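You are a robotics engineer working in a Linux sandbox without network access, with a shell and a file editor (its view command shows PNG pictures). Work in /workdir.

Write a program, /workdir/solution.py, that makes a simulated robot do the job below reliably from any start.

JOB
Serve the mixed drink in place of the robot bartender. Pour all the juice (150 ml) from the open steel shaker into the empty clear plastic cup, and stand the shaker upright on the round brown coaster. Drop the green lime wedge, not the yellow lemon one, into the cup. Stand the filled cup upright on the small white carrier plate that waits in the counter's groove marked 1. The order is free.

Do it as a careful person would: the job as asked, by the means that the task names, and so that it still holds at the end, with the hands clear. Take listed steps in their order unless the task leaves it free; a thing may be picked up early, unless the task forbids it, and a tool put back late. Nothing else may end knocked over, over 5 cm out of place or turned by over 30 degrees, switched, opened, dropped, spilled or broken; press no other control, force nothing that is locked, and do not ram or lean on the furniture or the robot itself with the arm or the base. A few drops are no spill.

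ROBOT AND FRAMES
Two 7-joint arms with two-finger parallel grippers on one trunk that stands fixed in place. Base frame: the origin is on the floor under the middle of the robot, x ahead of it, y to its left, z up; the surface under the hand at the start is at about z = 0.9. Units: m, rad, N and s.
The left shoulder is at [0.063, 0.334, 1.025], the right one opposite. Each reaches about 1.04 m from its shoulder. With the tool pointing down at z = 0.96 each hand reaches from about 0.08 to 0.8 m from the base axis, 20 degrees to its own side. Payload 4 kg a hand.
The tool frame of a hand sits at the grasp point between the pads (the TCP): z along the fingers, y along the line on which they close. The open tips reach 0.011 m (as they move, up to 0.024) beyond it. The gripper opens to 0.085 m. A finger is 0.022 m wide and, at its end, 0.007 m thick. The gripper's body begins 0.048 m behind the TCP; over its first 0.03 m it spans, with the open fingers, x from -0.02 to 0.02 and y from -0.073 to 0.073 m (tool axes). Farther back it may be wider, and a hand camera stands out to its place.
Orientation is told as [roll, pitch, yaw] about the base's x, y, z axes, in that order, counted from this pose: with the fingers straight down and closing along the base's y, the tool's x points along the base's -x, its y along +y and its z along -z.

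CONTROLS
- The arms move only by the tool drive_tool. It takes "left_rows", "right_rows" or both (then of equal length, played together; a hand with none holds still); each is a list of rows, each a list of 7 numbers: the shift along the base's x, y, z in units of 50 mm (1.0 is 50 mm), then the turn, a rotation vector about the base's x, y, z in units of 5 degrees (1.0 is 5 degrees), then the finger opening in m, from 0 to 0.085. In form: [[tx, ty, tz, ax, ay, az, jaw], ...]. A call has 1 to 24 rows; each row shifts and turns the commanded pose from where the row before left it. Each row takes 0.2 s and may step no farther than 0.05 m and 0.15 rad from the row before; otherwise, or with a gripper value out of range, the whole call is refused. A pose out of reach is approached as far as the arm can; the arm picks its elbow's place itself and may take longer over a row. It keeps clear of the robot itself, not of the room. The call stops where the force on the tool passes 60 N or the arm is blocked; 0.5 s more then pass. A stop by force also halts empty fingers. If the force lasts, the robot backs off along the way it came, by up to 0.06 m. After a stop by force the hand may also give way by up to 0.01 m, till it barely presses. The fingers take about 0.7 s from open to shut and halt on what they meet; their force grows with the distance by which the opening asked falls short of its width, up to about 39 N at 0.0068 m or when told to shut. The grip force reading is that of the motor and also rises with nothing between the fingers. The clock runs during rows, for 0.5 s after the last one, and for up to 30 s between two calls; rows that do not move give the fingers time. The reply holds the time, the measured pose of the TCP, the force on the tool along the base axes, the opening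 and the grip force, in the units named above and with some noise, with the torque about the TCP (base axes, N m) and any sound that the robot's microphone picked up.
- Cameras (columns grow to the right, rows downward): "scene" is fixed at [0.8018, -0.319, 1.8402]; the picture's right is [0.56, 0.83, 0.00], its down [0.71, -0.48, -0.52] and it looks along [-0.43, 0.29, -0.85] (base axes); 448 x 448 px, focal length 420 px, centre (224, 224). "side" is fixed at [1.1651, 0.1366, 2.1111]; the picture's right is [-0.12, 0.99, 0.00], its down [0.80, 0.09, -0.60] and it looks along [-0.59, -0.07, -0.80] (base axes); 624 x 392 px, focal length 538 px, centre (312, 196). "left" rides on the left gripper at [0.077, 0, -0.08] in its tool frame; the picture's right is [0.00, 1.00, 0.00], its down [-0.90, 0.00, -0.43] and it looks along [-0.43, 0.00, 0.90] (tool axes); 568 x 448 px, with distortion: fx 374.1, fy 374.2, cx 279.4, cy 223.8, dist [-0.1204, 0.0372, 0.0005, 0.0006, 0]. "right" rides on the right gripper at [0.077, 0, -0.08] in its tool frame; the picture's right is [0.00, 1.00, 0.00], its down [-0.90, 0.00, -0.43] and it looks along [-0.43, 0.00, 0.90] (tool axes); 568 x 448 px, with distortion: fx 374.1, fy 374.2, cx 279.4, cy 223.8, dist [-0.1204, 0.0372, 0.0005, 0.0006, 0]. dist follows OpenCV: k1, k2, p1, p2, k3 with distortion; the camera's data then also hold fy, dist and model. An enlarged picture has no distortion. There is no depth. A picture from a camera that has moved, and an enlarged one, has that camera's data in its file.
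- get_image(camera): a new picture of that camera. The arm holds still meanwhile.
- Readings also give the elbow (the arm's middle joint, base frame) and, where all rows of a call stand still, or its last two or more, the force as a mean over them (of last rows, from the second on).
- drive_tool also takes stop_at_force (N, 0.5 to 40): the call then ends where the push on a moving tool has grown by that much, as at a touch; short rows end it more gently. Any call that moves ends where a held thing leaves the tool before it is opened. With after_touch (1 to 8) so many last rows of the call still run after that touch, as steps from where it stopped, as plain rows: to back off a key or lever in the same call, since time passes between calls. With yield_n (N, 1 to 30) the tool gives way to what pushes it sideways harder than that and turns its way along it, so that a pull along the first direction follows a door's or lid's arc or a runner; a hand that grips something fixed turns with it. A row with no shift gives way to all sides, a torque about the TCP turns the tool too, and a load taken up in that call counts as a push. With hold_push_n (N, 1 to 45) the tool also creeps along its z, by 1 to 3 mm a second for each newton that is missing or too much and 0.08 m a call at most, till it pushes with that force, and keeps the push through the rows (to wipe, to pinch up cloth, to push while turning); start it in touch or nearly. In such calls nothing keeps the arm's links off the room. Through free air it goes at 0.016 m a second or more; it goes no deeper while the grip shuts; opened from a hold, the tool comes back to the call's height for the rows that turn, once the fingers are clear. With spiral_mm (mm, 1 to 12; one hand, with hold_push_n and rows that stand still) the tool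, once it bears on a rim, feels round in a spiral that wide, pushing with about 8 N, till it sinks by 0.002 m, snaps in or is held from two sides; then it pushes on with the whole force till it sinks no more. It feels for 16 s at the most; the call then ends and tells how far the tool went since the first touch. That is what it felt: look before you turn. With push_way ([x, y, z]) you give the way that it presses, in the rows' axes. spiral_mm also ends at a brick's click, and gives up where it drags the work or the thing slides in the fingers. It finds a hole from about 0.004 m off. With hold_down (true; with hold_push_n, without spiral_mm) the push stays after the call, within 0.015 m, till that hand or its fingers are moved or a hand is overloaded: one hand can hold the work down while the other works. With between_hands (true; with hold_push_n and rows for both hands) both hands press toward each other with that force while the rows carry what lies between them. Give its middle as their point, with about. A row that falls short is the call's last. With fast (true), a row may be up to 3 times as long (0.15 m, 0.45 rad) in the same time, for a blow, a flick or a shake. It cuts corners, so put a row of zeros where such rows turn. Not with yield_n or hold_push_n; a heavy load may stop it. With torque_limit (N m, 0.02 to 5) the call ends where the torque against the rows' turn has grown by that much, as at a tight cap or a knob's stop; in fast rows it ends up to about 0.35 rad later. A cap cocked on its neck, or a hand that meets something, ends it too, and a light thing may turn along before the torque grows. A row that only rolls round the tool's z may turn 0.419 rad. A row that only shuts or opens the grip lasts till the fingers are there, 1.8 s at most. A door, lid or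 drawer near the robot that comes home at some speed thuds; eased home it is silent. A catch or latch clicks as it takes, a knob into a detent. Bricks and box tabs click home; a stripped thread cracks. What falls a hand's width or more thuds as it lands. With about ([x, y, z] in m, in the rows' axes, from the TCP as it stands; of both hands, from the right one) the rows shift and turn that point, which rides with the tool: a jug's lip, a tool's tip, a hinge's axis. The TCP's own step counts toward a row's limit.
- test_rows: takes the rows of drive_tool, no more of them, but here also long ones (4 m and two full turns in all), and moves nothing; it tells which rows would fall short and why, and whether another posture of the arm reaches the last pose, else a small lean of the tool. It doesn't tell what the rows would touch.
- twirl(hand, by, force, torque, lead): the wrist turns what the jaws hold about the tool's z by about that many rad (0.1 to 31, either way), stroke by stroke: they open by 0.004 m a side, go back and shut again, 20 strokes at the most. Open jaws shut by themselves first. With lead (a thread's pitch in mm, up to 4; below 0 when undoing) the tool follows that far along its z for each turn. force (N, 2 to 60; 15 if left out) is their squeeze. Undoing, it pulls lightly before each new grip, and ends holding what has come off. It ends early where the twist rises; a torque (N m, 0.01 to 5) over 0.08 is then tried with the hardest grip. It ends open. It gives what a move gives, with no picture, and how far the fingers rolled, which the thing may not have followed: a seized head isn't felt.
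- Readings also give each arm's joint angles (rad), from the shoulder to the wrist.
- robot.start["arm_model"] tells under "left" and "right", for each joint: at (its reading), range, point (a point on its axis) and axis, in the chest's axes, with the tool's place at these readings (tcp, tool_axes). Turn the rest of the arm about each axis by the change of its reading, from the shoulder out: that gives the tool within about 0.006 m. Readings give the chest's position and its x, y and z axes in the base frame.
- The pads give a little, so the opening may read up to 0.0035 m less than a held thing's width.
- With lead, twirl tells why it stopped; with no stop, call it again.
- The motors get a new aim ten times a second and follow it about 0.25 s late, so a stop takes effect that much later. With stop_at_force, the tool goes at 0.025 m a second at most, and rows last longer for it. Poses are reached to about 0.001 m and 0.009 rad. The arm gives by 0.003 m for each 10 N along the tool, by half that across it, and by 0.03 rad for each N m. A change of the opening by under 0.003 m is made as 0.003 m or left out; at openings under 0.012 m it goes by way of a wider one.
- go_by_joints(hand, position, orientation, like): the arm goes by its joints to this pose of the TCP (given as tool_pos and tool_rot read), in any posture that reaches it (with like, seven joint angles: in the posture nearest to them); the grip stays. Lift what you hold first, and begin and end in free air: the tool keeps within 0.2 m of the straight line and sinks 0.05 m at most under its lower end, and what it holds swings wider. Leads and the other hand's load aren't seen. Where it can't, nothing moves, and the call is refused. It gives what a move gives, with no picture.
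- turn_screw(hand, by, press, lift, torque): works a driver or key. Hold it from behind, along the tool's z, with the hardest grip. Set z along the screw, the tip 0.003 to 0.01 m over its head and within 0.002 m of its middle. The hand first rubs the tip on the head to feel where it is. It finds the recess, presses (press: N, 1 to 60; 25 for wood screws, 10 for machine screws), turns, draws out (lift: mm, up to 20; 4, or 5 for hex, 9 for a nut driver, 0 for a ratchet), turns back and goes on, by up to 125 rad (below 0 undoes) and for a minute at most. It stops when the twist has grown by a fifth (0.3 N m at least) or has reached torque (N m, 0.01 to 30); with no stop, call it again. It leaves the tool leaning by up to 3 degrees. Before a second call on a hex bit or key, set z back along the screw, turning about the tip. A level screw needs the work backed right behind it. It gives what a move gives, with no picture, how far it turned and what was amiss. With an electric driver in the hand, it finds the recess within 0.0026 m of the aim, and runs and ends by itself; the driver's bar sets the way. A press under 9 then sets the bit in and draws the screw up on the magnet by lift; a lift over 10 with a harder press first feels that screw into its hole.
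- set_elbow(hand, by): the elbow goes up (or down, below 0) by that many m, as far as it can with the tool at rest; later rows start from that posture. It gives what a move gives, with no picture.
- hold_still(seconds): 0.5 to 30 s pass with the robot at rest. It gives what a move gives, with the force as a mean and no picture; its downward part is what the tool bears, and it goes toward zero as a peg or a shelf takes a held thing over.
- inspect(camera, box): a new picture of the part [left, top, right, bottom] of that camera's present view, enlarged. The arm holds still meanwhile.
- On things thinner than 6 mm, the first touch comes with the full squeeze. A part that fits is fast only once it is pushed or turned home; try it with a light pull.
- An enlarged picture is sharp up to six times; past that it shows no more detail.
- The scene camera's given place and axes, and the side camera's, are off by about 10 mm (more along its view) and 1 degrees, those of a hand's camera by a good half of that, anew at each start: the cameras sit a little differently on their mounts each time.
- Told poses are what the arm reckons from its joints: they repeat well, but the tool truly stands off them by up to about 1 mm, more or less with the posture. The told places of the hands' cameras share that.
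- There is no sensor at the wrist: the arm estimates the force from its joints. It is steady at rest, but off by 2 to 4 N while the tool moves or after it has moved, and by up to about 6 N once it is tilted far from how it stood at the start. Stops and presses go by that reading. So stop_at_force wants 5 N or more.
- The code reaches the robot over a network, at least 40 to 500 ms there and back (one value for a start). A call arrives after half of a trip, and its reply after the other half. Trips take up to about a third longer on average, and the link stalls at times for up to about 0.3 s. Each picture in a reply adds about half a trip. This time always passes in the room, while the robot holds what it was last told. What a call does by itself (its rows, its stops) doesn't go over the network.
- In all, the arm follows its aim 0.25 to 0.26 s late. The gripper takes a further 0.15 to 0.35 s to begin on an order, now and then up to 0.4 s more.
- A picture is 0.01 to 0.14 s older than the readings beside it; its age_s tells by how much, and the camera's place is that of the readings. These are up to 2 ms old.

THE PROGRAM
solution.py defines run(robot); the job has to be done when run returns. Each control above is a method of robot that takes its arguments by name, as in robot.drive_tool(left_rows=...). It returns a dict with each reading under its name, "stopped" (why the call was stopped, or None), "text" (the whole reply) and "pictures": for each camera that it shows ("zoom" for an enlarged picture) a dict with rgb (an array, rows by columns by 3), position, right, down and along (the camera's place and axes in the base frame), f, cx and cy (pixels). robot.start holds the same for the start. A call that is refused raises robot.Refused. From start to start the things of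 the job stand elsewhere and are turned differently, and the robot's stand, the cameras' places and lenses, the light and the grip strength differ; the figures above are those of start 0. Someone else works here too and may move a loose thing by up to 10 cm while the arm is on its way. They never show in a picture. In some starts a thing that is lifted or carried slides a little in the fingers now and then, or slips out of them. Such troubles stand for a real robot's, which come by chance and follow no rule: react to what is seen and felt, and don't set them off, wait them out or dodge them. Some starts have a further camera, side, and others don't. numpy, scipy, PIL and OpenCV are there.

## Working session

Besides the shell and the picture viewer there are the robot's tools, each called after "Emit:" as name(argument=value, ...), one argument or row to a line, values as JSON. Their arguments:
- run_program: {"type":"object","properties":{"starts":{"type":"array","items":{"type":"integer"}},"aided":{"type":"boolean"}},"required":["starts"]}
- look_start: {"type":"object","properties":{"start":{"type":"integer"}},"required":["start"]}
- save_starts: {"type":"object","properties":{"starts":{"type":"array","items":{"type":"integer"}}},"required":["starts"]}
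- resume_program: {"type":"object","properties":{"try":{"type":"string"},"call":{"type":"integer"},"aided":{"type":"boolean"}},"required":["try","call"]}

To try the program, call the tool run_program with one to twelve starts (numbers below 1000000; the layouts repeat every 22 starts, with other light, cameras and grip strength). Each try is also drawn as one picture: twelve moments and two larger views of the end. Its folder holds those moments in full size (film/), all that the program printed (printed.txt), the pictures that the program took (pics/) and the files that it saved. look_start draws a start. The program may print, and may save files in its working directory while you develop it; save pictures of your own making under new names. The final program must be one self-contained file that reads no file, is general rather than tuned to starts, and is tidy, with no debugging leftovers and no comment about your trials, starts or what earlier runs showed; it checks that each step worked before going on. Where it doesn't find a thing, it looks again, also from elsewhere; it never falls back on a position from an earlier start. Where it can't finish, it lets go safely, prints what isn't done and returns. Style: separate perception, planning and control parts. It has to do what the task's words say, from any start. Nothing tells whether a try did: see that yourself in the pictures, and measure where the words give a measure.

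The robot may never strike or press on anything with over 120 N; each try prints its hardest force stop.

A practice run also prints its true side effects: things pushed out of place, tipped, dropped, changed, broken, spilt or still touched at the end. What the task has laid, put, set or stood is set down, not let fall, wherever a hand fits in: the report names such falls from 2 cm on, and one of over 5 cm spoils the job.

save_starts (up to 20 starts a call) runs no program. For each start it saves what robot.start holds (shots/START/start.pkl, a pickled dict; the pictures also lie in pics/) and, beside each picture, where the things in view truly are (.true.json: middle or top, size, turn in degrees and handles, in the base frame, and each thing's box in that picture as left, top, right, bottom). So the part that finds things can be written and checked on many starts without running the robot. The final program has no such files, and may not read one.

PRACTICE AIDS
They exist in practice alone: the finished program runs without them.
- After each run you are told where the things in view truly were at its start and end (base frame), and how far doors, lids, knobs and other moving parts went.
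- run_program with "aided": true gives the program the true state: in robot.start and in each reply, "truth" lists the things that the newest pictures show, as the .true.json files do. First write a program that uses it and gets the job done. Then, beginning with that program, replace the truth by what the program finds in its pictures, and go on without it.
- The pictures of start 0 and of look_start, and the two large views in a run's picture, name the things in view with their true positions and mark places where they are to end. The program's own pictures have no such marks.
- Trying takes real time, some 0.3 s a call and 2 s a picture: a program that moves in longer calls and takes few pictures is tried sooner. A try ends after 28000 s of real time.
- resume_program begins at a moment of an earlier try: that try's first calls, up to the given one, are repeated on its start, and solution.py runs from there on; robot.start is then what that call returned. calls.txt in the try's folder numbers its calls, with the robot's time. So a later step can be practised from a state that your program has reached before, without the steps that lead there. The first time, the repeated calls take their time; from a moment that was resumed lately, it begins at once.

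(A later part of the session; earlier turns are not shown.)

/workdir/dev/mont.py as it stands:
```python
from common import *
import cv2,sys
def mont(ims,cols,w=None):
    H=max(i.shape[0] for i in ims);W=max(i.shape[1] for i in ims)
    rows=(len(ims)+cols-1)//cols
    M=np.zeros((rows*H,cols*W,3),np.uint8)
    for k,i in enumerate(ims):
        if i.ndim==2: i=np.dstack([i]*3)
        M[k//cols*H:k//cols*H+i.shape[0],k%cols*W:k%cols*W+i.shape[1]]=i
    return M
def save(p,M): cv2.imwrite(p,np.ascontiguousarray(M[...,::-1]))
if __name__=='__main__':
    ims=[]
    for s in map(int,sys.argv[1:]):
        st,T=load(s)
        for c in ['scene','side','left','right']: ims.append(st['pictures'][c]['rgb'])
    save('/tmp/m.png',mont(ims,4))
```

```bash
cd /workdir/runs; for d in 034_start3*; do echo "$d: printed=[$(cat $d/printed.txt)] $(ls $d/pics/*.png | wc -l)"; done; for s in 331 333 334 341; do echo $s; ls 034_start$s/pics/*.png | xargs -n1 basename | tr '\n' ' '; echo; done; ls 034_start331 034_start331/film; cat /workdir/dev/mp.py
```

```text
034_start330: printed=[] 44
034_start331: printed=[] 46
034_start332: printed=[] 44
034_start333: printed=[] 47
034_start334: printed=[] 46
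034_start335: printed=[] 44
034_start336: printed=[] 46
034_start337: printed=[] 44
034_start338: printed=[] 45
034_start339: printed=[] 44
034_start340: printed=[] 44
034_start341: printed=[] 45
331
000_left.png 000_right.png 000_scene.png 000_side.png 007_left.png 012_left.png 018_right.png 022_right.png 026_scene.png 027_side.png 031_right.png 035_right.png 039_right.png 045_right.png 049_right.png 054_right.png 063_left.png 066_left.png 070_left.png 075_left.png 079_left.png 085_left.png 090_left.png 094_right.png 099_left.png 101_left.png 105_left.png 108_left.png 112_left.png 115_left.png 120_scene.png 121_side.png 122_left.png 126_left.png 129_left.png 132_left.png 140_left.png 147_right.png 151_right.png 155_right.png 158_right.png 164_right.png 167_right.png 169_right.png 172_right.png 180_right.png 
333
000_left.png 000_right.png 000_scene.png 000_side.png 007_left.png 011_left.png 019_right.png 022_right.png 026_scene.png 027_side.png 031_left.png 035_left.png 042_left.png 046_left.png 051_left.png 055_left.png 059_left.png 062_left.png 066_left.png 070_left.png 076_left.png 081_left.png 085_right.png 090_left.png 092_left.png 096_left.png 100_left.png 104_left.png 106_left.png 111_scene.png 112_side.png 115_right.png 119_left.png 123_left.png 128_right.png 134_left.png 137_left.png 145_left.png 151_right.png 154_right.png 158_right.png 161_right.png 167_right.png 170_right.png 172_right.png 175_right.png 183_right.png 
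334
000_left.png 000_right.png 000_scene.png 000_side.png 007_left.png 011_left.png 017_right.png 021_right.png 025_scene.png 026_side.png 030_left.png 036_left.png 040_left.png 046_left.png 052_left.png 057_left.png 061_left.png 065_left.png 068_left.png 072_left.png 077_left.png 083_left.png 088_left.png 092_right.png 097_left.png 099_left.png 103_left.png 106_left.png 110_left.png 112_left.png 117_scene.png 118_side.png 119_left.png 122_left.png 124_left.png 128_left.png 135_left.png 141_right.png 144_right.png 148_right.png 151_right.png 157_right.png 160_right.png 162_right.png 165_right.png 173_right.png 
341
000_left.png 000_right.png 000_scene.png 000_side.png 007_left.png 011_left.png 017_right.png 021_right.png 025_scene.png 026_side.png 030_left.png 034_left.png 041_left.png 045_left.png 050_left.png 054_left.png 058_left.png 061_left.png 065_left.png 070_left.png 076_left.png 080_left.png 084_right.png 089_left.png 092_left.png 095_left.png 100_left.png 103_left.png 106_left.png 111_scene.png 112_side.png 113_left.png 116_left.png 119_left.png 122_left.png 130_left.png 136_right.png 139_right.png 143_right.png 146_right.png 152_right.png 155_right.png 157_right.png 161_right.png 168_right.png 
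034_start331:
calls.txt
film
film.png
pics
printed.txt
solution.py

034_start331/film:
00_0s.png
01_22s.png
02_36s.png
03_56s.png
04_80s.png
05_99s.png
06_134s.png
07_165s.png
08_200s.png
09_226s.png
10_267s.png
11_310s.png
import sys,cv2
from mont import *
cols=int(sys.argv[1]); g=float(sys.argv[2])
ims=[cv2.imread(f)[...,::-1] for f in sys.argv[3:]]
M=mont(ims,cols)
M=(255*(M/255.)**g).astype(np.uint8)
if M.shape[1]>2000: M=cv2.resize(M,None,fx=2000/M.shape[1],fy=2000/M.shape[1],interpolation=cv2.INTER_AREA)
save('/tmp/m.png',M)
```

View /workdir/runs/034_start331/film.png

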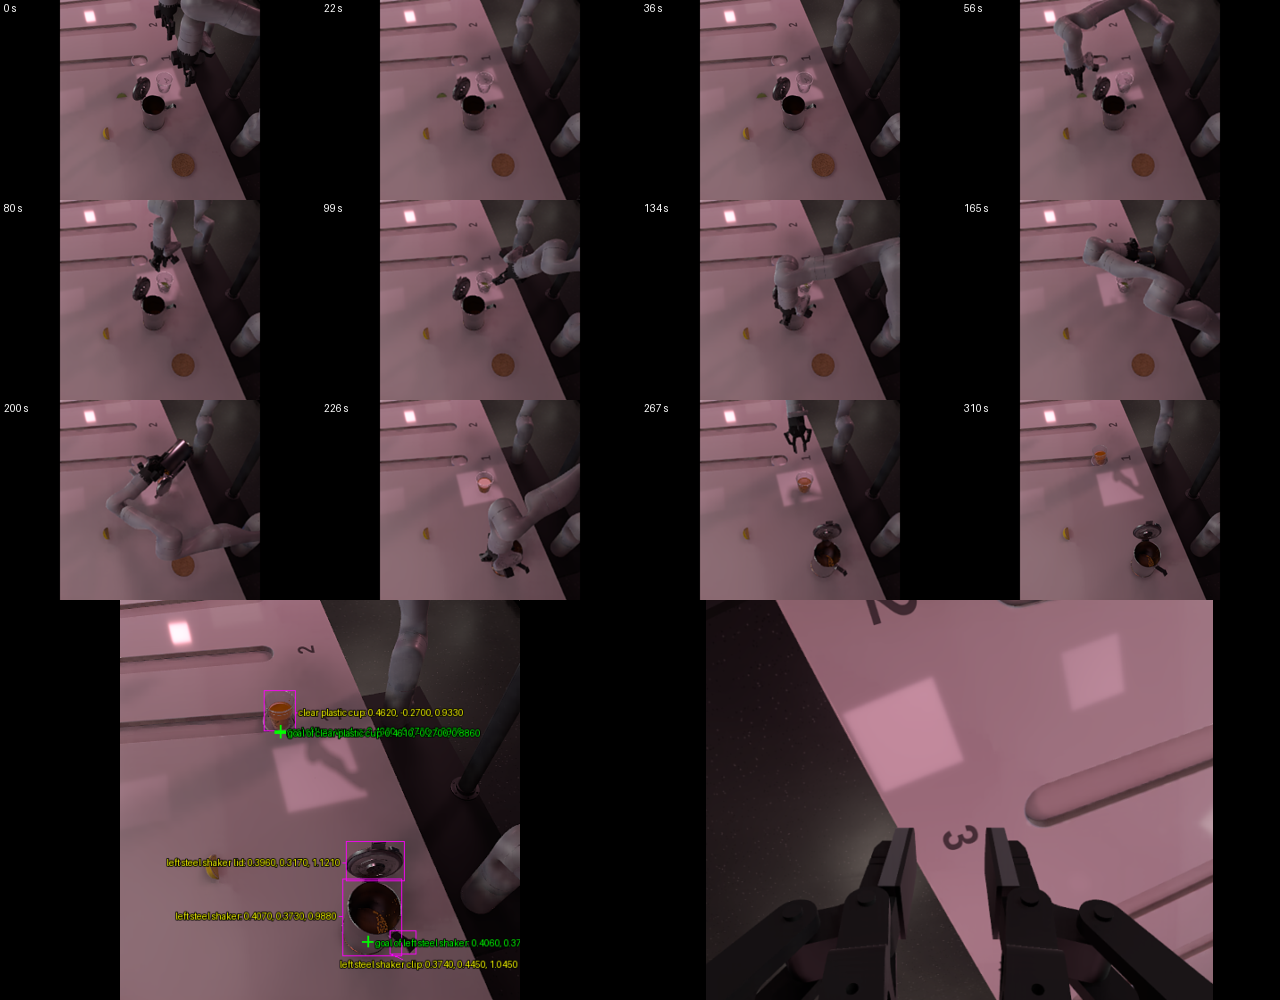

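```bash
cd /workdir/dev; R=../runs/034_start; python3 mp.py 4 0.7 ${R}331/pics/063_left.png ${R}333/pics/055_left.png ${R}334/pics/061_left.png ${R}341/pics/058_left.png ${R}331/pics/180_right.png ${R}333/pics/183_right.png ${R}334/pics/173_right.png ${R}341/pics/168_right.png ${R}331/pics/140_left.png ${R}333/pics/145_left.png ${R}334/pics/135_left.png ${R}341/pics/130_left.png; ls; sed -n 1,151p ../src/p0_shapes.py
```

```text
base0.py
build.sh
cal.py
cal2.py
col.py
common.py
data.py
dbg.py
det.pkl
det.py
e.py
e1.py
e2.py
e3.py
e4.py
e5.py
e6.py
ed.py
edge.py
exlib.py
hold.py
hold2.py
kin0.py
lib0.py
mock.py
mont.py
mount.pkl
mp.py
obs.pkl
overlay.py
pl0.py
probe_lime.py
rect.py
ref.pkl
ref.py
ref2.py
rep.py
rz.py
stub.py
t1.py
t2.py
t3.py
why.py
"""Serve a mixed drink: lime into the cup, juice into the cup, shaker onto the coaster, cup onto the carrier.

Shaker and cup are wider than the gripper, so each is pinched by its wall at the rim.
The parts of this file: geometry and shapes, perception, planning, control, and the job itself.
"""
from collections import namedtuple
from copy import copy
from itertools import product

import cv2
import numpy as np
from scipy import ndimage
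from scipy.spatial.transform import Rotation

# ======================================================================================================
# Geometry and shapes
# ======================================================================================================

DEG = np.pi / 180
X, Y, Z = np.eye(3)
HANDS = ("left", "right")
SIDE = {"left": 1, "right": -1}
OTHER = {"left": "right", "right": "left"}


def frame(rotation=np.eye(3), position=(0, 0, 0)):
    """A pose as a 4 x 4 matrix, or a stack of them."""
    rotation, position = np.asarray(rotation, float), np.asarray(position, float)
    pose = np.zeros(np.broadcast_shapes(rotation.shape[:-2], position.shape[:-1]) + (4, 4))
    pose[..., :3, :3], pose[..., :3, 3], pose[..., 3, 3] = rotation, position, 1
    return pose


def shift(vector):
    return frame(position=vector)


def turn(axis, angle):
    return frame(Rotation.from_rotvec(np.multiply.outer(angle, axis)).as_matrix())


def inverse(pose):
    return np.linalg.inv(pose)


def carried(pose, points):
    """Points given in a pose's frame, told in its parent's frame."""
    return np.asarray(points) @ np.swapaxes(pose[..., :3, :3], -1, -2) + pose[..., None, :3, 3]


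def turn_between(first, second):
    return Rotation.from_matrix(second[..., :3, :3] @ np.swapaxes(first[..., :3, :3], -1, -2)).as_rotvec()


def heading(angle):
    return np.stack([np.cos(angle), np.sin(angle), np.zeros_like(angle, float)], -1)


def bearing(vector):
    return np.arctan2(vector[1], vector[0])


def length(vectors):
    return np.linalg.norm(vectors, axis=-1)


def unit(vectors):
    return vectors / np.maximum(length(vectors), 1e-12)[..., None]


def wrapped(angle):
    return (angle + np.pi) % (2 * np.pi) - np.pi


def grid(*axes):
    return np.stack(np.meshgrid(*axes, indexing="ij"), -1).reshape(-1, len(axes))


def span(reach, step):
    return np.arange(-round(reach / step), round(reach / step) + 1) * step


def eased(share):
    return share * share * (3 - 2 * share)


def apart(first, second):
    """The level distance between two poses."""
    return length(first[:2, 3] - second[:2, 3])


def change(first, second):
    """How far a thing of a hand's size moves between two poses, by shift and turn together."""
    return length(first[:3, 3] - second[:3, 3]) + 0.05 * length(turn_between(first, second))


def tilt_of(pose):
    return np.arccos(np.clip(pose[2, 2], -1, 1))


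# Every thing's frame has its origin in the middle of its foot and z up. The shaker's x points to the hinge
# of its lid, a wedge's x runs along it, and the plate's x runs up the groove, toward the carrier's guard.
COUNTER_Z = 0.9
COUNTER_FRONT = 0.3  # Nearer to the robot than this, there may be no counter.
COASTER_RADIUS, COASTER_HEIGHT = 0.05, 0.006
PLATE_RADIUS, PLATE_DEPTH = 0.036, 0.014
WEDGES, WEDGE_HEIGHT = ("lime", "lemon"), 0.02
Vessel = namedtuple("Vessel", "height rim foot wall taper")
SHAKER = Vessel(height=0.157, rim=0.0485, foot=0.052, wall=0.048, taper=0.0)
CUP = Vessel(height=0.092, rim=0.042, foot=0.028, wall=0.0415, taper=13 * DEG)
VESSELS = {"shaker": SHAKER, "cup": CUP}
LID = shift([0.062, 0, 0.215]) @ turn(Y, 95 * DEG)
LID_RADIUS = 0.053
CLIP = turn(Z, 218 * DEG) @ shift([0.054, 0, 0.125]) @ turn(Y, 50 * DEG)
CLIP_LENGTH = 0.05

FINGERS_DOWN = frame(np.diag([-1.0, 1.0, -1.0]))
FINGERTIP = 0.024
WRIST, ARM_LENGTH = 0.309, 0.734
HAND_CAMERA = np.array([0.077, 0, -0.08])
JAW_OPEN = 0.085

Cylinder = namedtuple("Cylinder", "start end radius")


def rod(pose, low, high, radius):
    return Cylinder(*carried(pose, [low * Z, high * Z]), radius)


def solids(name, pose):
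    """Cylinders that cover a thing."""
    if name == "shaker":
        lid, tab = pose @ LID, pose @ LID @ turn(Y, -90 * DEG)
        return [rod(pose, 0, SHAKER.height + 0.005, 0.055), rod(pose @ shift(0.05 * X), 0.06, SHAKER.height, 0.02),
                rod(lid, -0.015, 0.012, LID_RADIUS + 0.004), rod(tab, LID_RADIUS, LID_RADIUS + 0.018, 0.014),
                rod(pose @ CLIP, 0, CLIP_LENGTH, 0.016)]
    if name == "cup":
        return [rod(pose, 0, CUP.height, CUP.rim + 0.003)]
    if name in WEDGES:
        return [rod(pose @ shift(0.01 * Z) @ turn(Y, 90 * DEG), -0.03, 0.03, 0.014)]
    return []


def finger_solids(tool, width):
    """Cylinders that cover the fingers and their links."""
    pad, tip = width / 2, FINGERTIP - 0.13 * width
    parts = [((pad + 0.003, tip), (pad + 0.003, -0.03), 0.0135),
             ((pad + 0.012, tip - 0.02), (pad + 0.016, -0.04), 0.016),
             ((pad + 0.012, -0.03), (0.06, -0.065), 0.02)]
    return [Cylinder(*carried(tool, [(0, side * y, z) for y, z in ends]), radius)
            for *ends, radius in parts for side in (-1, 1)]
```

View /tmp/m.png

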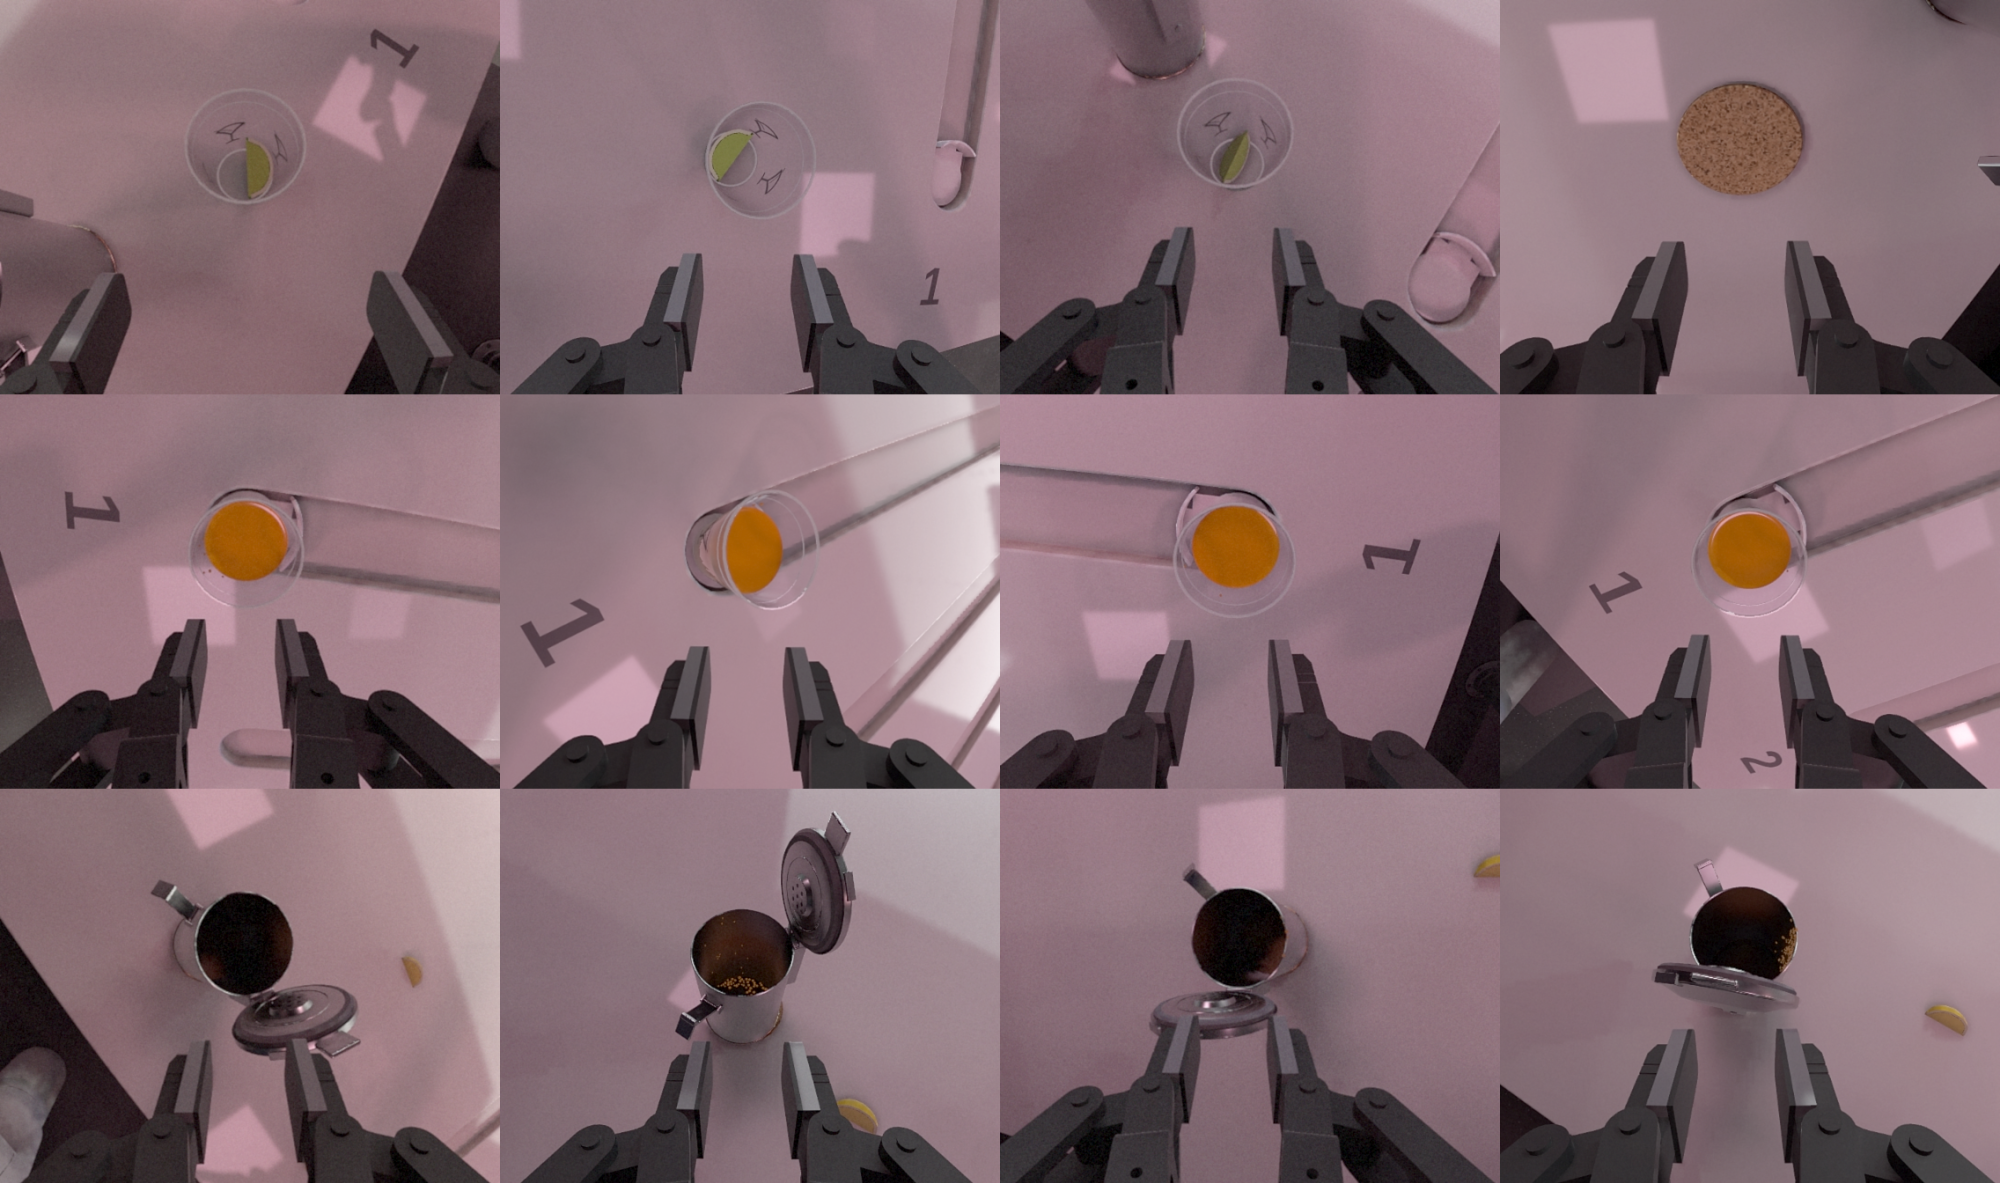

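```bash
cd /workdir/dev; cat ../runs/034_start341/pics/168_right.json | head -c 900; echo; sed -n 1,110p ../src/p1_perception.py
```

```text
{"position": [0.5559, -0.2451, 1.2033], "right": [0.8641, -0.5032, -0.0085], "down": [-0.4516, -0.7828, 0.428], "along": [-0.2221, -0.366, -0.9037], "f": 374.1, "cx": 279.4, "cy": 223.8, "fy": 374.2, "dist": [-0.1204, 0.0372, 0.0005, 0.0006, 0], "model": "radial", "age_s": 0.033}


# ======================================================================================================
# Perception
# ======================================================================================================

WORK_MIDDLE, WORK_REACH = np.array([0.48, 0.08]), np.array([0.4, 0.62])
YAWS = np.arange(-180, 180) * DEG


def blurred(image, sigma):
    return cv2.GaussianBlur(image, (0, 0), sigma)


class View:
    """A picture freed of distortion, with its camera's place and maps of its edges, colours and clear parts."""

    def __init__(self, picture, mounting=None):
        axes = Rotation.from_matrix(np.c_[picture["right"], picture["down"], picture["along"]]).as_matrix()
        self.place = frame(axes, picture["position"]) @ (np.eye(4) if mounting is None else mounting)
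        self.eye, self.slack = self.place[:3, 3], (1.5 if mounting is None else 0.3) * DEG
        self.focal, border = picture["f"], 24
        lens = np.array([[self.focal, 0, picture["cx"]], [0, picture.get("fy", self.focal), picture["cy"]], Z])
        self.centre = lens[:2, 2] + border
        plain = np.array([[self.focal, 0, self.centre[0]], [0, self.focal, self.centre[1]], Z])
        rgb = np.asarray(picture["rgb"], np.float32)
        maps = cv2.initUndistortRectifyMap(lens, np.array(picture.get("dist", np.zeros(5))), None, plain,
                                           (rgb.shape[1] + 2 * border, rgb.shape[0] + 2 * border), cv2.CV_32F)
        self.clear = cv2.remap(np.ones(rgb.shape[:2], np.float32), *maps, cv2.INTER_NEAREST)
        self.rgb = blurred(np.maximum(cv2.remap(rgb, *maps, cv2.INTER_CUBIC, borderMode=cv2.BORDER_REFLECT), 0), 1.0)

        # Edges are kept by their doubled angle, so that steps and thin lines of either contrast count alike.
        rows, columns = np.gradient(self.rgb, axis=(0, 1))
        doubled = np.dstack([(columns ** 2 - rows ** 2).sum(2), 2 * (columns * rows).sum(2)])
        energy = blurred((columns ** 2 + rows ** 2).sum(2), 2.0)
        self.edges = blurred(doubled, 1.0) / (energy + 1.5 * np.median(energy) + 0.05)[..., None]
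        self.rough_edges = blurred(self.edges, 2.5)

    def pixels(self, points):
        local = (points - self.eye) @ self.place[:3, :3]
        return np.clip(self.centre + self.focal * local[..., :2] / np.maximum(local[..., 2:], 1e-6), -9999, 9999)

    def on_level(self, pixels, z):
        """Where the rays through pixels meet a level plane."""
        rays = np.c_[(pixels - self.centre) / self.focal, np.ones(len(pixels))] @ self.place[:3, :3].T
        return (self.eye + rays * (z - self.eye[2]) / np.minimum(rays[:, 2:], -0.01))[:, :2]

    def spread(self, point):
        """How far off this view may place a point of known height."""
        return self.slack * length(self.eye - point) ** 2 / max(self.eye[2] - point[2], 0.01)

    def sample(self, image, points):
        """An image's values where it shows the points, which come in rows."""
        return cv2.remap(image, self.pixels(points).astype(np.float32), None, cv2.INTER_LINEAR)

    def past(self, screens):
        """This view with the parts left out that some cylinders cover."""
        view = copy(self)
        view.clear = self.clear.copy()
        for start, end, radius in screens:
            across = heading(np.arange(16) * 22.5 * DEG) @ np.linalg.svd([end - start])[2][::-1]
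            points = (np.linspace(start, end, 8)[:, None] + radius * across).reshape(-1, 3)
            points = points[(points - self.eye) @ self.place[:3, 2] > 0.01]
            if len(points):
                cv2.fillConvexPoly(view.clear, cv2.convexHull(self.pixels(points).astype(np.int32)), 0)
        return view

    def fit(self, poses, outline, rough=False):
        """For each pose, how well the picture's edges run along the outline: about 1 if they do, else about 0."""
        first, second = carried(poses, outline[:, 0]), carried(poses, outline[:, 1])
        across, down = np.moveaxis(unit(self.pixels(second) - self.pixels(first)), -1, 0)
        edges = self.sample(self.rough_edges if rough else self.edges, (first + second) / 2)
        clear = self.sample(self.clear, first)
        agreement = clear * (edges[..., 0] * (down ** 2 - across ** 2) - edges[..., 1] * 2 * across * down)
        return agreement.sum(1) / np.sqrt(len(outline) * np.maximum(clear.sum(1), 0.3 * len(outline)))

    def tinted(self, name):
        """Where the picture has a thing's colour, judged against the counter's."""
        tones = np.log(self.rgb + 6) @ np.float32([[1, 0, 0], [-1, 1, 1], [0, -1, 0]])
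        counter = grid(np.arange(0.26, 0.8, 0.015), np.arange(-0.5, 0.7, 0.015), [COUNTER_Z])[None]
        shown = self.sample(tones, counter)[self.sample(self.clear, counter) > 0.9]
        red, yellow, light = np.moveaxis(tones - np.median(shown if len(shown) > 9 else tones.reshape(-1, 3), 0), -1, 0)
        coloured, green = (yellow > 0.18) & (light > -1.4), red < 0.07 - 0.11 * yellow
        tints = {"lime": coloured & green,
                 "lemon": coloured & ~green & (red < 0.3) & (red < 0.38 * yellow),
                 "coaster": coloured & (red > 0.38 * yellow) & (red < 0.36) & (yellow < 0.6),
                 "juice": coloured & (red > 0.3) & (yellow > 0.45),
                 "shaker": light < -0.55}
        return np.float32(tints[name]) * self.clear

    def tinted_share(self, name, points):
        """For rows of points, the share of those in clear view that have a thing's colour."""
        shown = np.maximum(self.sample(self.clear, points).sum(1), 0.15 * points.shape[1])
        return self.sample(self.tinted(name), points).sum(1) / shown


def ring(radius, z, count, first=0, last=360):
    """An arc as an outline. An outline is a row of short dashes, each given by its two ends."""
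    angles = first + (last - first) * (np.arange(count)[:, None] + (0.45, 0.55)) / count
    return heading(angles * DEG) * radius + z * Z


def stroke(start, end, count):
    """A straight edge as an outline."""
    return start + (np.arange(count)[:, None, None] + [[0.45], [0.55]]) / count * np.subtract(end, start)


def mirrored(*outlines):
    return np.vstack([*outlines, np.vstack(outlines) * (1, -1, 1)])
```

Emit:
run_program(
  starts=[342,343,344,345,346,347,348,349,350,351],
)

```text
start 342: the program ran to its end; ended at 317 s after 147 calls; force stops 0; side effects: none; picture: runs/035_start342/film.png
truly, at the start (base frame, m): left steel shaker middle [0.331, 0.142, 0.982], turned -148.0 degrees; clear plastic cup middle [0.244, -0.075, 0.947], turned 13.0 degrees; coaster middle [0.444, 0.35, 0.903], turned -39.0 degrees; lime wedge middle [0.506, -0.084, 0.91], turned -125.0 degrees; first lane plate top [0.411, -0.319, 0.886], turned -90.0 degrees; left steel shaker lid middle [0.361, 0.095, 1.115], turned to 95.0 degrees (shut 0.0, open 105.0); left steel shaker clip middle [0.257, 0.172, 1.039], turned to 50.0 degrees (shut 0.0, open 50.0); lemon wedge middle [0.593, 0.1, 0.912], turned -90.0 degrees; first lane carrier middle [0.429, -0.322, 0.885], slid to 0.9 (shut 0.0, open 0.9)
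truly, at the end (base frame, m): left steel shaker middle [0.439, 0.353, 0.988], turned 48.0 degrees; clear plastic cup middle [0.413, -0.319, 0.933], turned 14.0 degrees; coaster middle [0.445, 0.35, 0.903], turned -38.0 degrees; lime wedge middle [0.406, -0.317, 0.897], turned 75.0 degrees; first lane plate top [0.411, -0.32, 0.886], turned -90.0 degrees; left steel shaker lid middle [0.397, 0.391, 1.121], turned to 95.1 degrees (shut 0.0, open 105.0); left steel shaker clip middle [0.518, 0.344, 1.045], turned to 50.0 degrees (shut 0.0, open 50.0)
truly, parts that move: left steel shaker lid turns from 0 (shut) to 105 (open) degrees: 95 at the start, 95 to 95.1 on the way, 95.1 at the end; left steel shaker clip turns from 0 (shut) to 50 (open) degrees: 50 at the start, 50 to 50 on the way, 50 at the end; first lane carrier slides from 0 (shut) to 900 (open) mm: 900 at the start, 900 to 900 on the way, 900 at the end

start 343: the program ran to its end; ended at 346 s after 192 calls; force stops 0; side effects: none; picture: runs/035_start343/film.png
truly, at the start (base frame, m): left steel shaker middle [0.303, 0.093, 0.982], turned 9.0 degrees; clear plastic cup middle [0.32, -0.052, 0.947], turned 103.0 degrees; coaster middle [0.513, 0.442, 0.903], turned -3.0 degrees; lime wedge middle [0.467, -0.083, 0.91], turned 90.0 degrees; first lane plate top [0.461, -0.32, 0.886], turned -90.0 degrees; left steel shaker lid middle [0.295, 0.149, 1.115], turned to 95.0 degrees (shut 0.0, open 105.0); left steel shaker clip middle [0.359, 0.036, 1.039], turned to 50.0 degrees (shut 0.0, open 50.0); lemon wedge middle [0.46, 0.1, 0.912], turned -90.0 degrees; first lane carrier middle [0.479, -0.322, 0.885], slid to 0.9 (shut 0.0, open 0.9)
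truly, at the end (base frame, m): left steel shaker middle [0.512, 0.438, 0.988], turned -169.0 degrees; clear plastic cup middle [0.461, -0.32, 0.933], turned 105.0 degrees; coaster middle [0.513, 0.441, 0.903], turned -3.0 degrees; lime wedge middle [0.45, -0.324, 0.907], turned 105.0 degrees; first lane plate top [0.461, -0.32, 0.886], turned -90.0 degrees; left steel shaker clip middle [0.455, 0.493, 1.045], turned to 50.0 degrees (shut 0.0, open 50.0); left steel shaker lid middle [0.522, 0.383, 1.121], turned to 94.8 degrees (shut 0.0, open 105.0)
truly, parts that move: left steel shaker lid turns from 0 (shut) to 105 (open) degrees: 95 at the start, 94.7 to 95 on the way, 94.8 at the end; left steel shaker clip turns from 0 (shut) to 50 (open) degrees: 50 at the start, 50 to 50 on the way, 50 at the end; first lane carrier slides from 0 (shut) to 900 (open) mm: 900 at the start, 899.9 to 900 on the way, 899.9 at the end

start 344: the program ran to its end; ended at 311 s after 151 calls; force stops 0; side effects: none; picture: runs/035_start344/film.png
truly, at the start (base frame, m): left steel shaker middle [0.469, 0.09, 0.982], turned -124.0 degrees; clear plastic cup middle [0.381, -0.102, 0.947], turned 171.0 degrees; coaster middle [0.684, 0.421, 0.903], turned 24.0 degrees; lime wedge middle [0.525, -0.044, 0.91], turned 143.0 degrees; first lane plate top [0.511, -0.32, 0.886], turned -90.0 degrees; left steel shaker clip middle [0.389, 0.087, 1.039], turned to 50.0 degrees (shut 0.0, open 50.0); left steel shaker lid middle [0.516, 0.059, 1.115], turned to 95.0 degrees (shut 0.0, open 105.0); first lane carrier middle [0.529, -0.322, 0.885], slid to 0.9 (shut 0.0, open 0.9); lemon wedge middle [0.692, 0.1, 0.912], turned -90.0 degrees
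truly, at the end (base frame, m): left steel shaker middle [0.686, 0.419, 0.988], turned -128.0 degrees; clear plastic cup middle [0.51, -0.32, 0.933], turned 134.0 degrees; coaster middle [0.684, 0.421, 0.903], turned 24.0 degrees; lime wedge middle [0.511, -0.319, 0.9], turned 33.0 degrees; first lane plate top [0.512, -0.32, 0.886], turned -90.0 degrees; left steel shaker clip middle [0.607, 0.423, 1.045], turned to 50.0 degrees (shut 0.0, open 50.0)
truly, parts that move: left steel shaker clip turns from 0 (shut) to 50 (open) degrees: 50 at the start, 50 to 50 on the way, 50 at the end; left steel shaker lid turns from 0 (shut) to 105 (open) degrees: 95 at the start, 94.8 to 95 on the way, 94.9 at the end; first lane carrier slides from 0 (shut) to 900 (open) mm: 900 at the start, 899.3 to 900 on the way, 899.3 at the end

start 345: the program ran to its end; ended at 290 s after 140 calls; force stops 0; side effects: none; picture: runs/035_start345/film.png
truly, at the start (base frame, m): left steel shaker middle [0.317, 0.07, 0.982], turned -101.0 degrees; clear plastic cup middle [0.619, 0.089, 0.947], turned -109.0 degrees; coaster middle [0.635, 0.282, 0.903], turned -138.0 degrees; lime wedge middle [0.593, -0.095, 0.91], turned 90.0 degrees; first lane plate top [0.511, -0.319, 0.886], turned -90.0 degrees; left steel shaker lid middle [0.372, 0.059, 1.115], turned to 95.0 degrees (shut 0.0, open 105.0); left steel shaker clip middle [0.244, 0.037, 1.039], turned to 50.0 degrees (shut 0.0, open 50.0); first lane carrier middle [0.529, -0.322, 0.885], slid to 0.9 (shut 0.0, open 0.9)
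truly, at the end (base frame, m): left steel shaker middle [0.637, 0.284, 0.988], turned -49.0 degrees; clear plastic cup middle [0.512, -0.319, 0.933], turned -91.0 degrees; coaster middle [0.635, 0.282, 0.903], turned -138.0 degrees; lime wedge middle [0.509, -0.319, 0.897], turned 93.0 degrees; first lane plate top [0.512, -0.319, 0.886], turned -90.0 degrees
truly, parts that move: left steel shaker lid turns from 0 (shut) to 105 (open) degrees: 95 at the start, 94.7 to 95 on the way, 94.8 at the end; left steel shaker clip turns from 0 (shut) to 50 (open) degrees: 50 at the start, 50 to 50 on the way, 50 at the end; first lane carrier slides from 0 (shut) to 900 (open) mm: 900 at the start, 899.5 to 900 on the way, 899.6 at the end

start 346: the program ran to its end; ended at 336 s after 173 calls; force stops 0; side effects: none; picture: runs/035_start346/film.png
truly, at the start (base frame, m): left steel shaker middle [0.322, 0.162, 0.982], turned 45.0 degrees; clear plastic cup middle [0.354, -0.101, 0.947], turned -13.0 degrees; coaster middle [0.524, 0.267, 0.903], turned -117.0 degrees; lime wedge middle [0.6, 0.137, 0.91], turned 129.0 degrees; first lane plate top [0.411, -0.319, 0.886], turned -90.0 degrees; left steel shaker lid middle [0.282, 0.202, 1.115], turned to 95.0 degrees (shut 0.0, open 105.0); left steel shaker clip middle [0.401, 0.149, 1.039], turned to 50.0 degrees (shut 0.0, open 50.0); first lane carrier middle [0.429, -0.322, 0.885], slid to 0.9 (shut 0.0, open 0.9); lemon wedge middle [0.681, 0.1, 0.912], turned -90.0 degrees
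truly, at the end (base frame, m): left steel shaker middle [0.518, 0.268, 0.988], turned 88.0 degrees; clear plastic cup middle [0.41, -0.319, 0.933], turned -71.0 degrees; coaster middle [0.524, 0.267, 0.903], turned -117.0 degrees; lime wedge middle [0.414, -0.315, 0.898], turned 102.0 degrees; first lane plate top [0.413, -0.32, 0.886], turned -90.0 degrees; left steel shaker lid middle [0.461, 0.27, 1.121], turned to 95.1 degrees (shut 0.0, open 105.0)
truly, parts that move: left steel shaker lid turns from 0 (shut) to 105 (open) degrees: 95 at the start, 95 to 95.5 on the way, 95.1 at the end; left steel shaker clip turns from 0 (shut) to 50 (open) degrees: 50 at the start, 50 to 50 on the way, 50 at the end; first lane carrier slides from 0 (shut) to 900 (open) mm: 900 at the start, 898.3 to 900 on the way, 898.3 at the end

start 347: the program ran to its end; ended at 420 s after 212 calls; force stops 0; side effects: none; picture: runs/035_start347/film.png
truly, at the start (base frame, m): left steel shaker middle [0.247, 0.158, 0.982], turned 12.0 degrees; clear plastic cup middle [0.251, -0.081, 0.947], turned 10.0 degrees; coaster middle [0.603, 0.308, 0.903], turned 79.0 degrees; lime wedge middle [0.621, 0.006, 0.91], turned -154.0 degrees; first lane plate top [0.411, -0.319, 0.886], turned -90.0 degrees; left steel shaker clip middle [0.306, 0.105, 1.039], turned to 50.0 degrees (shut 0.0, open 50.0); left steel shaker lid middle [0.235, 0.214, 1.115], turned to 95.0 degrees (shut 0.0, open 105.0); lemon wedge middle [0.497, 0.1, 0.912], turned -90.0 degrees; first lane carrier middle [0.429, -0.322, 0.885], slid to 0.9 (shut 0.0, open 0.9)
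truly, at the end (base frame, m): left steel shaker middle [0.601, 0.305, 0.988], turned 131.0 degrees; clear plastic cup middle [0.411, -0.319, 0.933], turned -49.0 degrees; coaster middle [0.602, 0.307, 0.903], turned 79.0 degrees; lime wedge middle [0.417, -0.332, 0.906], turned -155.0 degrees; first lane plate top [0.411, -0.319, 0.886], turned -90.0 degrees
truly, parts that move: left steel shaker clip turns from 0 (shut) to 50 (open) degrees: 50 at the start, 50 to 50 on the way, 50 at the end; left steel shaker lid turns from 0 (shut) to 105 (open) degrees: 95 at the start, 94.5 to 95 on the way, 94.9 at the end; first lane carrier slides from 0 (shut) to 900 (open) mm: 900 at the start, 899.9 to 900 on the way, 900 at the end

start 348: the program ran to its end; ended at 339 s after 143 calls; force stops 0; side effects: none; picture: runs/035_start348/film.png
truly, at the start (base frame, m): left steel shaker middle [0.48, 0.234, 0.982], turned -71.0 degrees; clear plastic cup middle [0.577, -0.094, 0.947], turned -105.0 degrees; coaster middle [0.283, 0.445, 0.903], turned 143.0 degrees; lime wedge middle [0.498, 0.062, 0.91], turned 122.0 degrees; first lane plate top [0.461, -0.319, 0.886], turned -90.0 degrees; left steel shaker clip middle [0.434, 0.169, 1.039], turned to 50.0 degrees (shut 0.0, open 50.0); left steel shaker lid middle [0.534, 0.252, 1.115], turned to 95.0 degrees (shut 0.0, open 105.0); lemon wedge middle [0.6, 0.22, 0.912], turned -90.0 degrees; first lane carrier middle [0.479, -0.322, 0.885], slid to 0.9 (shut 0.0, open 0.9)
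truly, at the end (base frame, m): left steel shaker middle [0.287, 0.448, 0.988], turned -49.0 degrees; clear plastic cup middle [0.461, -0.319, 0.933], turned -86.0 degrees; coaster middle [0.284, 0.446, 0.903], turned 143.0 degrees; first lane plate top [0.462, -0.319, 0.886], turned -90.0 degrees; left steel shaker lid middle [0.33, 0.485, 1.121], turned to 94.9 degrees (shut 0.0, open 105.0); left steel shaker clip middle [0.269, 0.37, 1.045], turned to 50.0 degrees (shut 0.0, open 50.0)
truly, parts that move: left steel shaker clip turns from 0 (shut) to 50 (open) degrees: 50 at the start, 50 to 50 on the way, 50 at the end; left steel shaker lid turns from 0 (shut) to 105 (open) degrees: 95 at the start, 94.9 to 95.1 on the way, 94.9 at the end; first lane carrier slides from 0 (shut) to 900 (open) mm: 900 at the start, 899.4 to 900 on the way, 899.4 at the end

start 349: the program ran to its end; ended at 328 s after 141 calls; force stops 0; side effects: none; picture: runs/035_start349/film.png
truly, at the start (base frame, m): left steel shaker middle [0.427, 0.018, 0.982], turned 163.0 degrees; clear plastic cup middle [0.476, 0.173, 0.947], turned -120.0 degrees; coaster middle [0.701, 0.319, 0.903], turned -74.0 degrees; lime wedge middle [0.644, 0.015, 0.91], turned -59.0 degrees; first lane plate top [0.511, -0.27, 0.886], turned -90.0 degrees; left steel shaker lid middle [0.411, -0.036, 1.115], turned to 95.0 degrees (shut 0.0, open 105.0); left steel shaker clip middle [0.402, 0.093, 1.039], turned to 50.0 degrees (shut 0.0, open 50.0); first lane carrier middle [0.529, -0.272, 0.885], slid to 0.9 (shut 0.0, open 0.9)
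truly, at the end (base frame, m): left steel shaker middle [0.704, 0.322, 0.988], turned 28.0 degrees; clear plastic cup middle [0.512, -0.271, 0.933], turned -140.0 degrees; coaster middle [0.702, 0.32, 0.903], turned -74.0 degrees; lime wedge middle [0.525, -0.275, 0.901], turned 68.0 degrees; first lane plate top [0.514, -0.27, 0.886], turned -90.0 degrees
truly, parts that move: left steel shaker lid turns from 0 (shut) to 105 (open) degrees: 95 at the start, 95 to 95.2 on the way, 95.2 at the end; left steel shaker clip turns from 0 (shut) to 50 (open) degrees: 50 at the start, 50 to 50 on the way, 50 at the end; first lane carrier slides from 0 (shut) to 900 (open) mm: 900 at the start, 896.6 to 900 on the way, 896.6 at the end

start 350: the program ran to its end; ended at 267 s after 150 calls; force stops 0; side effects: none; picture: runs/035_start350/film.png
truly, at the start (base frame, m): left steel shaker middle [0.45, 0.236, 0.982], turned 99.0 degrees; clear plastic cup middle [0.513, 0.072, 0.947], turned 105.0 degrees; coaster middle [0.35, 0.434, 0.903], turned -94.0 degrees; lime wedge middle [0.617, 0.12, 0.91], turned -158.0 degrees; first lane plate top [0.461, -0.319, 0.886], turned -90.0 degrees; left steel shaker lid middle [0.395, 0.227, 1.115], turned to 95.0 degrees (shut 0.0, open 105.0); left steel shaker clip middle [0.507, 0.292, 1.039], turned to 50.0 degrees (shut 0.0, open 50.0); first lane carrier middle [0.479, -0.322, 0.885], slid to 0.9 (shut 0.0, open 0.9); lemon wedge middle [0.6, 0.256, 0.912], turned -90.0 degrees
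truly, at the end (base frame, m): left steel shaker middle [0.35, 0.436, 0.988], turned -11.0 degrees; clear plastic cup middle [0.462, -0.319, 0.933], turned 167.0 degrees; coaster middle [0.348, 0.435, 0.903], turned -94.0 degrees; first lane plate top [0.461, -0.319, 0.886], turned -90.0 degrees; left steel shaker lid middle [0.361, 0.491, 1.121], turned to 95.0 degrees (shut 0.0, open 105.0); left steel shaker clip middle [0.384, 0.363, 1.045], turned to 50.0 degrees (shut 0.0, open 50.0)
truly, parts that move: left steel shaker lid turns from 0 (shut) to 105 (open) degrees: 95 at the start, 94.8 to 95.1 on the way, 95 at the end; left steel shaker clip turns from 0 (shut) to 50 (open) degrees: 50 at the start, 50 to 50 on the way, 50 at the end; first lane carrier slides from 0 (shut) to 900 (open) mm: 900 at the start, 900 to 900 on the way, 900 at the end

start 351: the program ran to its end; ended at 315 s after 142 calls; force stops 0; side effects: none; picture: runs/035_start351/film.png
truly, at the start (base frame, m): left steel shaker middle [0.242, 0.017, 0.982], turned -2.0 degrees; clear plastic cup middle [0.238, -0.144, 0.947], turned -102.0 degrees; coaster middle [0.596, 0.315, 0.903], turned -164.0 degrees; lime wedge middle [0.389, 0.03, 0.91], turned -112.0 degrees; first lane plate top [0.411, -0.369, 0.886], turned -90.0 degrees; left steel shaker lid middle [0.244, 0.073, 1.115], turned to 95.0 degrees (shut 0.0, open 105.0); left steel shaker clip middle [0.286, -0.05, 1.039], turned to 50.0 degrees (shut 0.0, open 50.0); lemon wedge middle [0.497, 0.05, 0.912], turned -90.0 degrees; first lane carrier middle [0.429, -0.372, 0.885], slid to 0.9 (shut 0.0, open 0.9)
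truly, at the end (base frame, m): left steel shaker middle [0.596, 0.309, 0.988], turned 169.0 degrees; clear plastic cup middle [0.414, -0.37, 0.933], turned -145.0 degrees; coaster middle [0.596, 0.315, 0.903], turned -164.0 degrees; first lane plate top [0.412, -0.37, 0.886], turned -90.0 degrees; left steel shaker clip middle [0.564, 0.381, 1.045], turned to 50.0 degrees (shut 0.0, open 50.0)
truly, parts that move: left steel shaker lid turns from 0 (shut) to 105 (open) degrees: 95 at the start, 94.9 to 95 on the way, 94.9 at the end; left steel shaker clip turns from 0 (shut) to 50 (open) degrees: 50 at the start, 50 to 50 on the way, 50 at the end; first lane carrier slides from 0 (shut) to 900 (open) mm: 900 at the start, 899.4 to 900 on the way, 899.4 at the end
```

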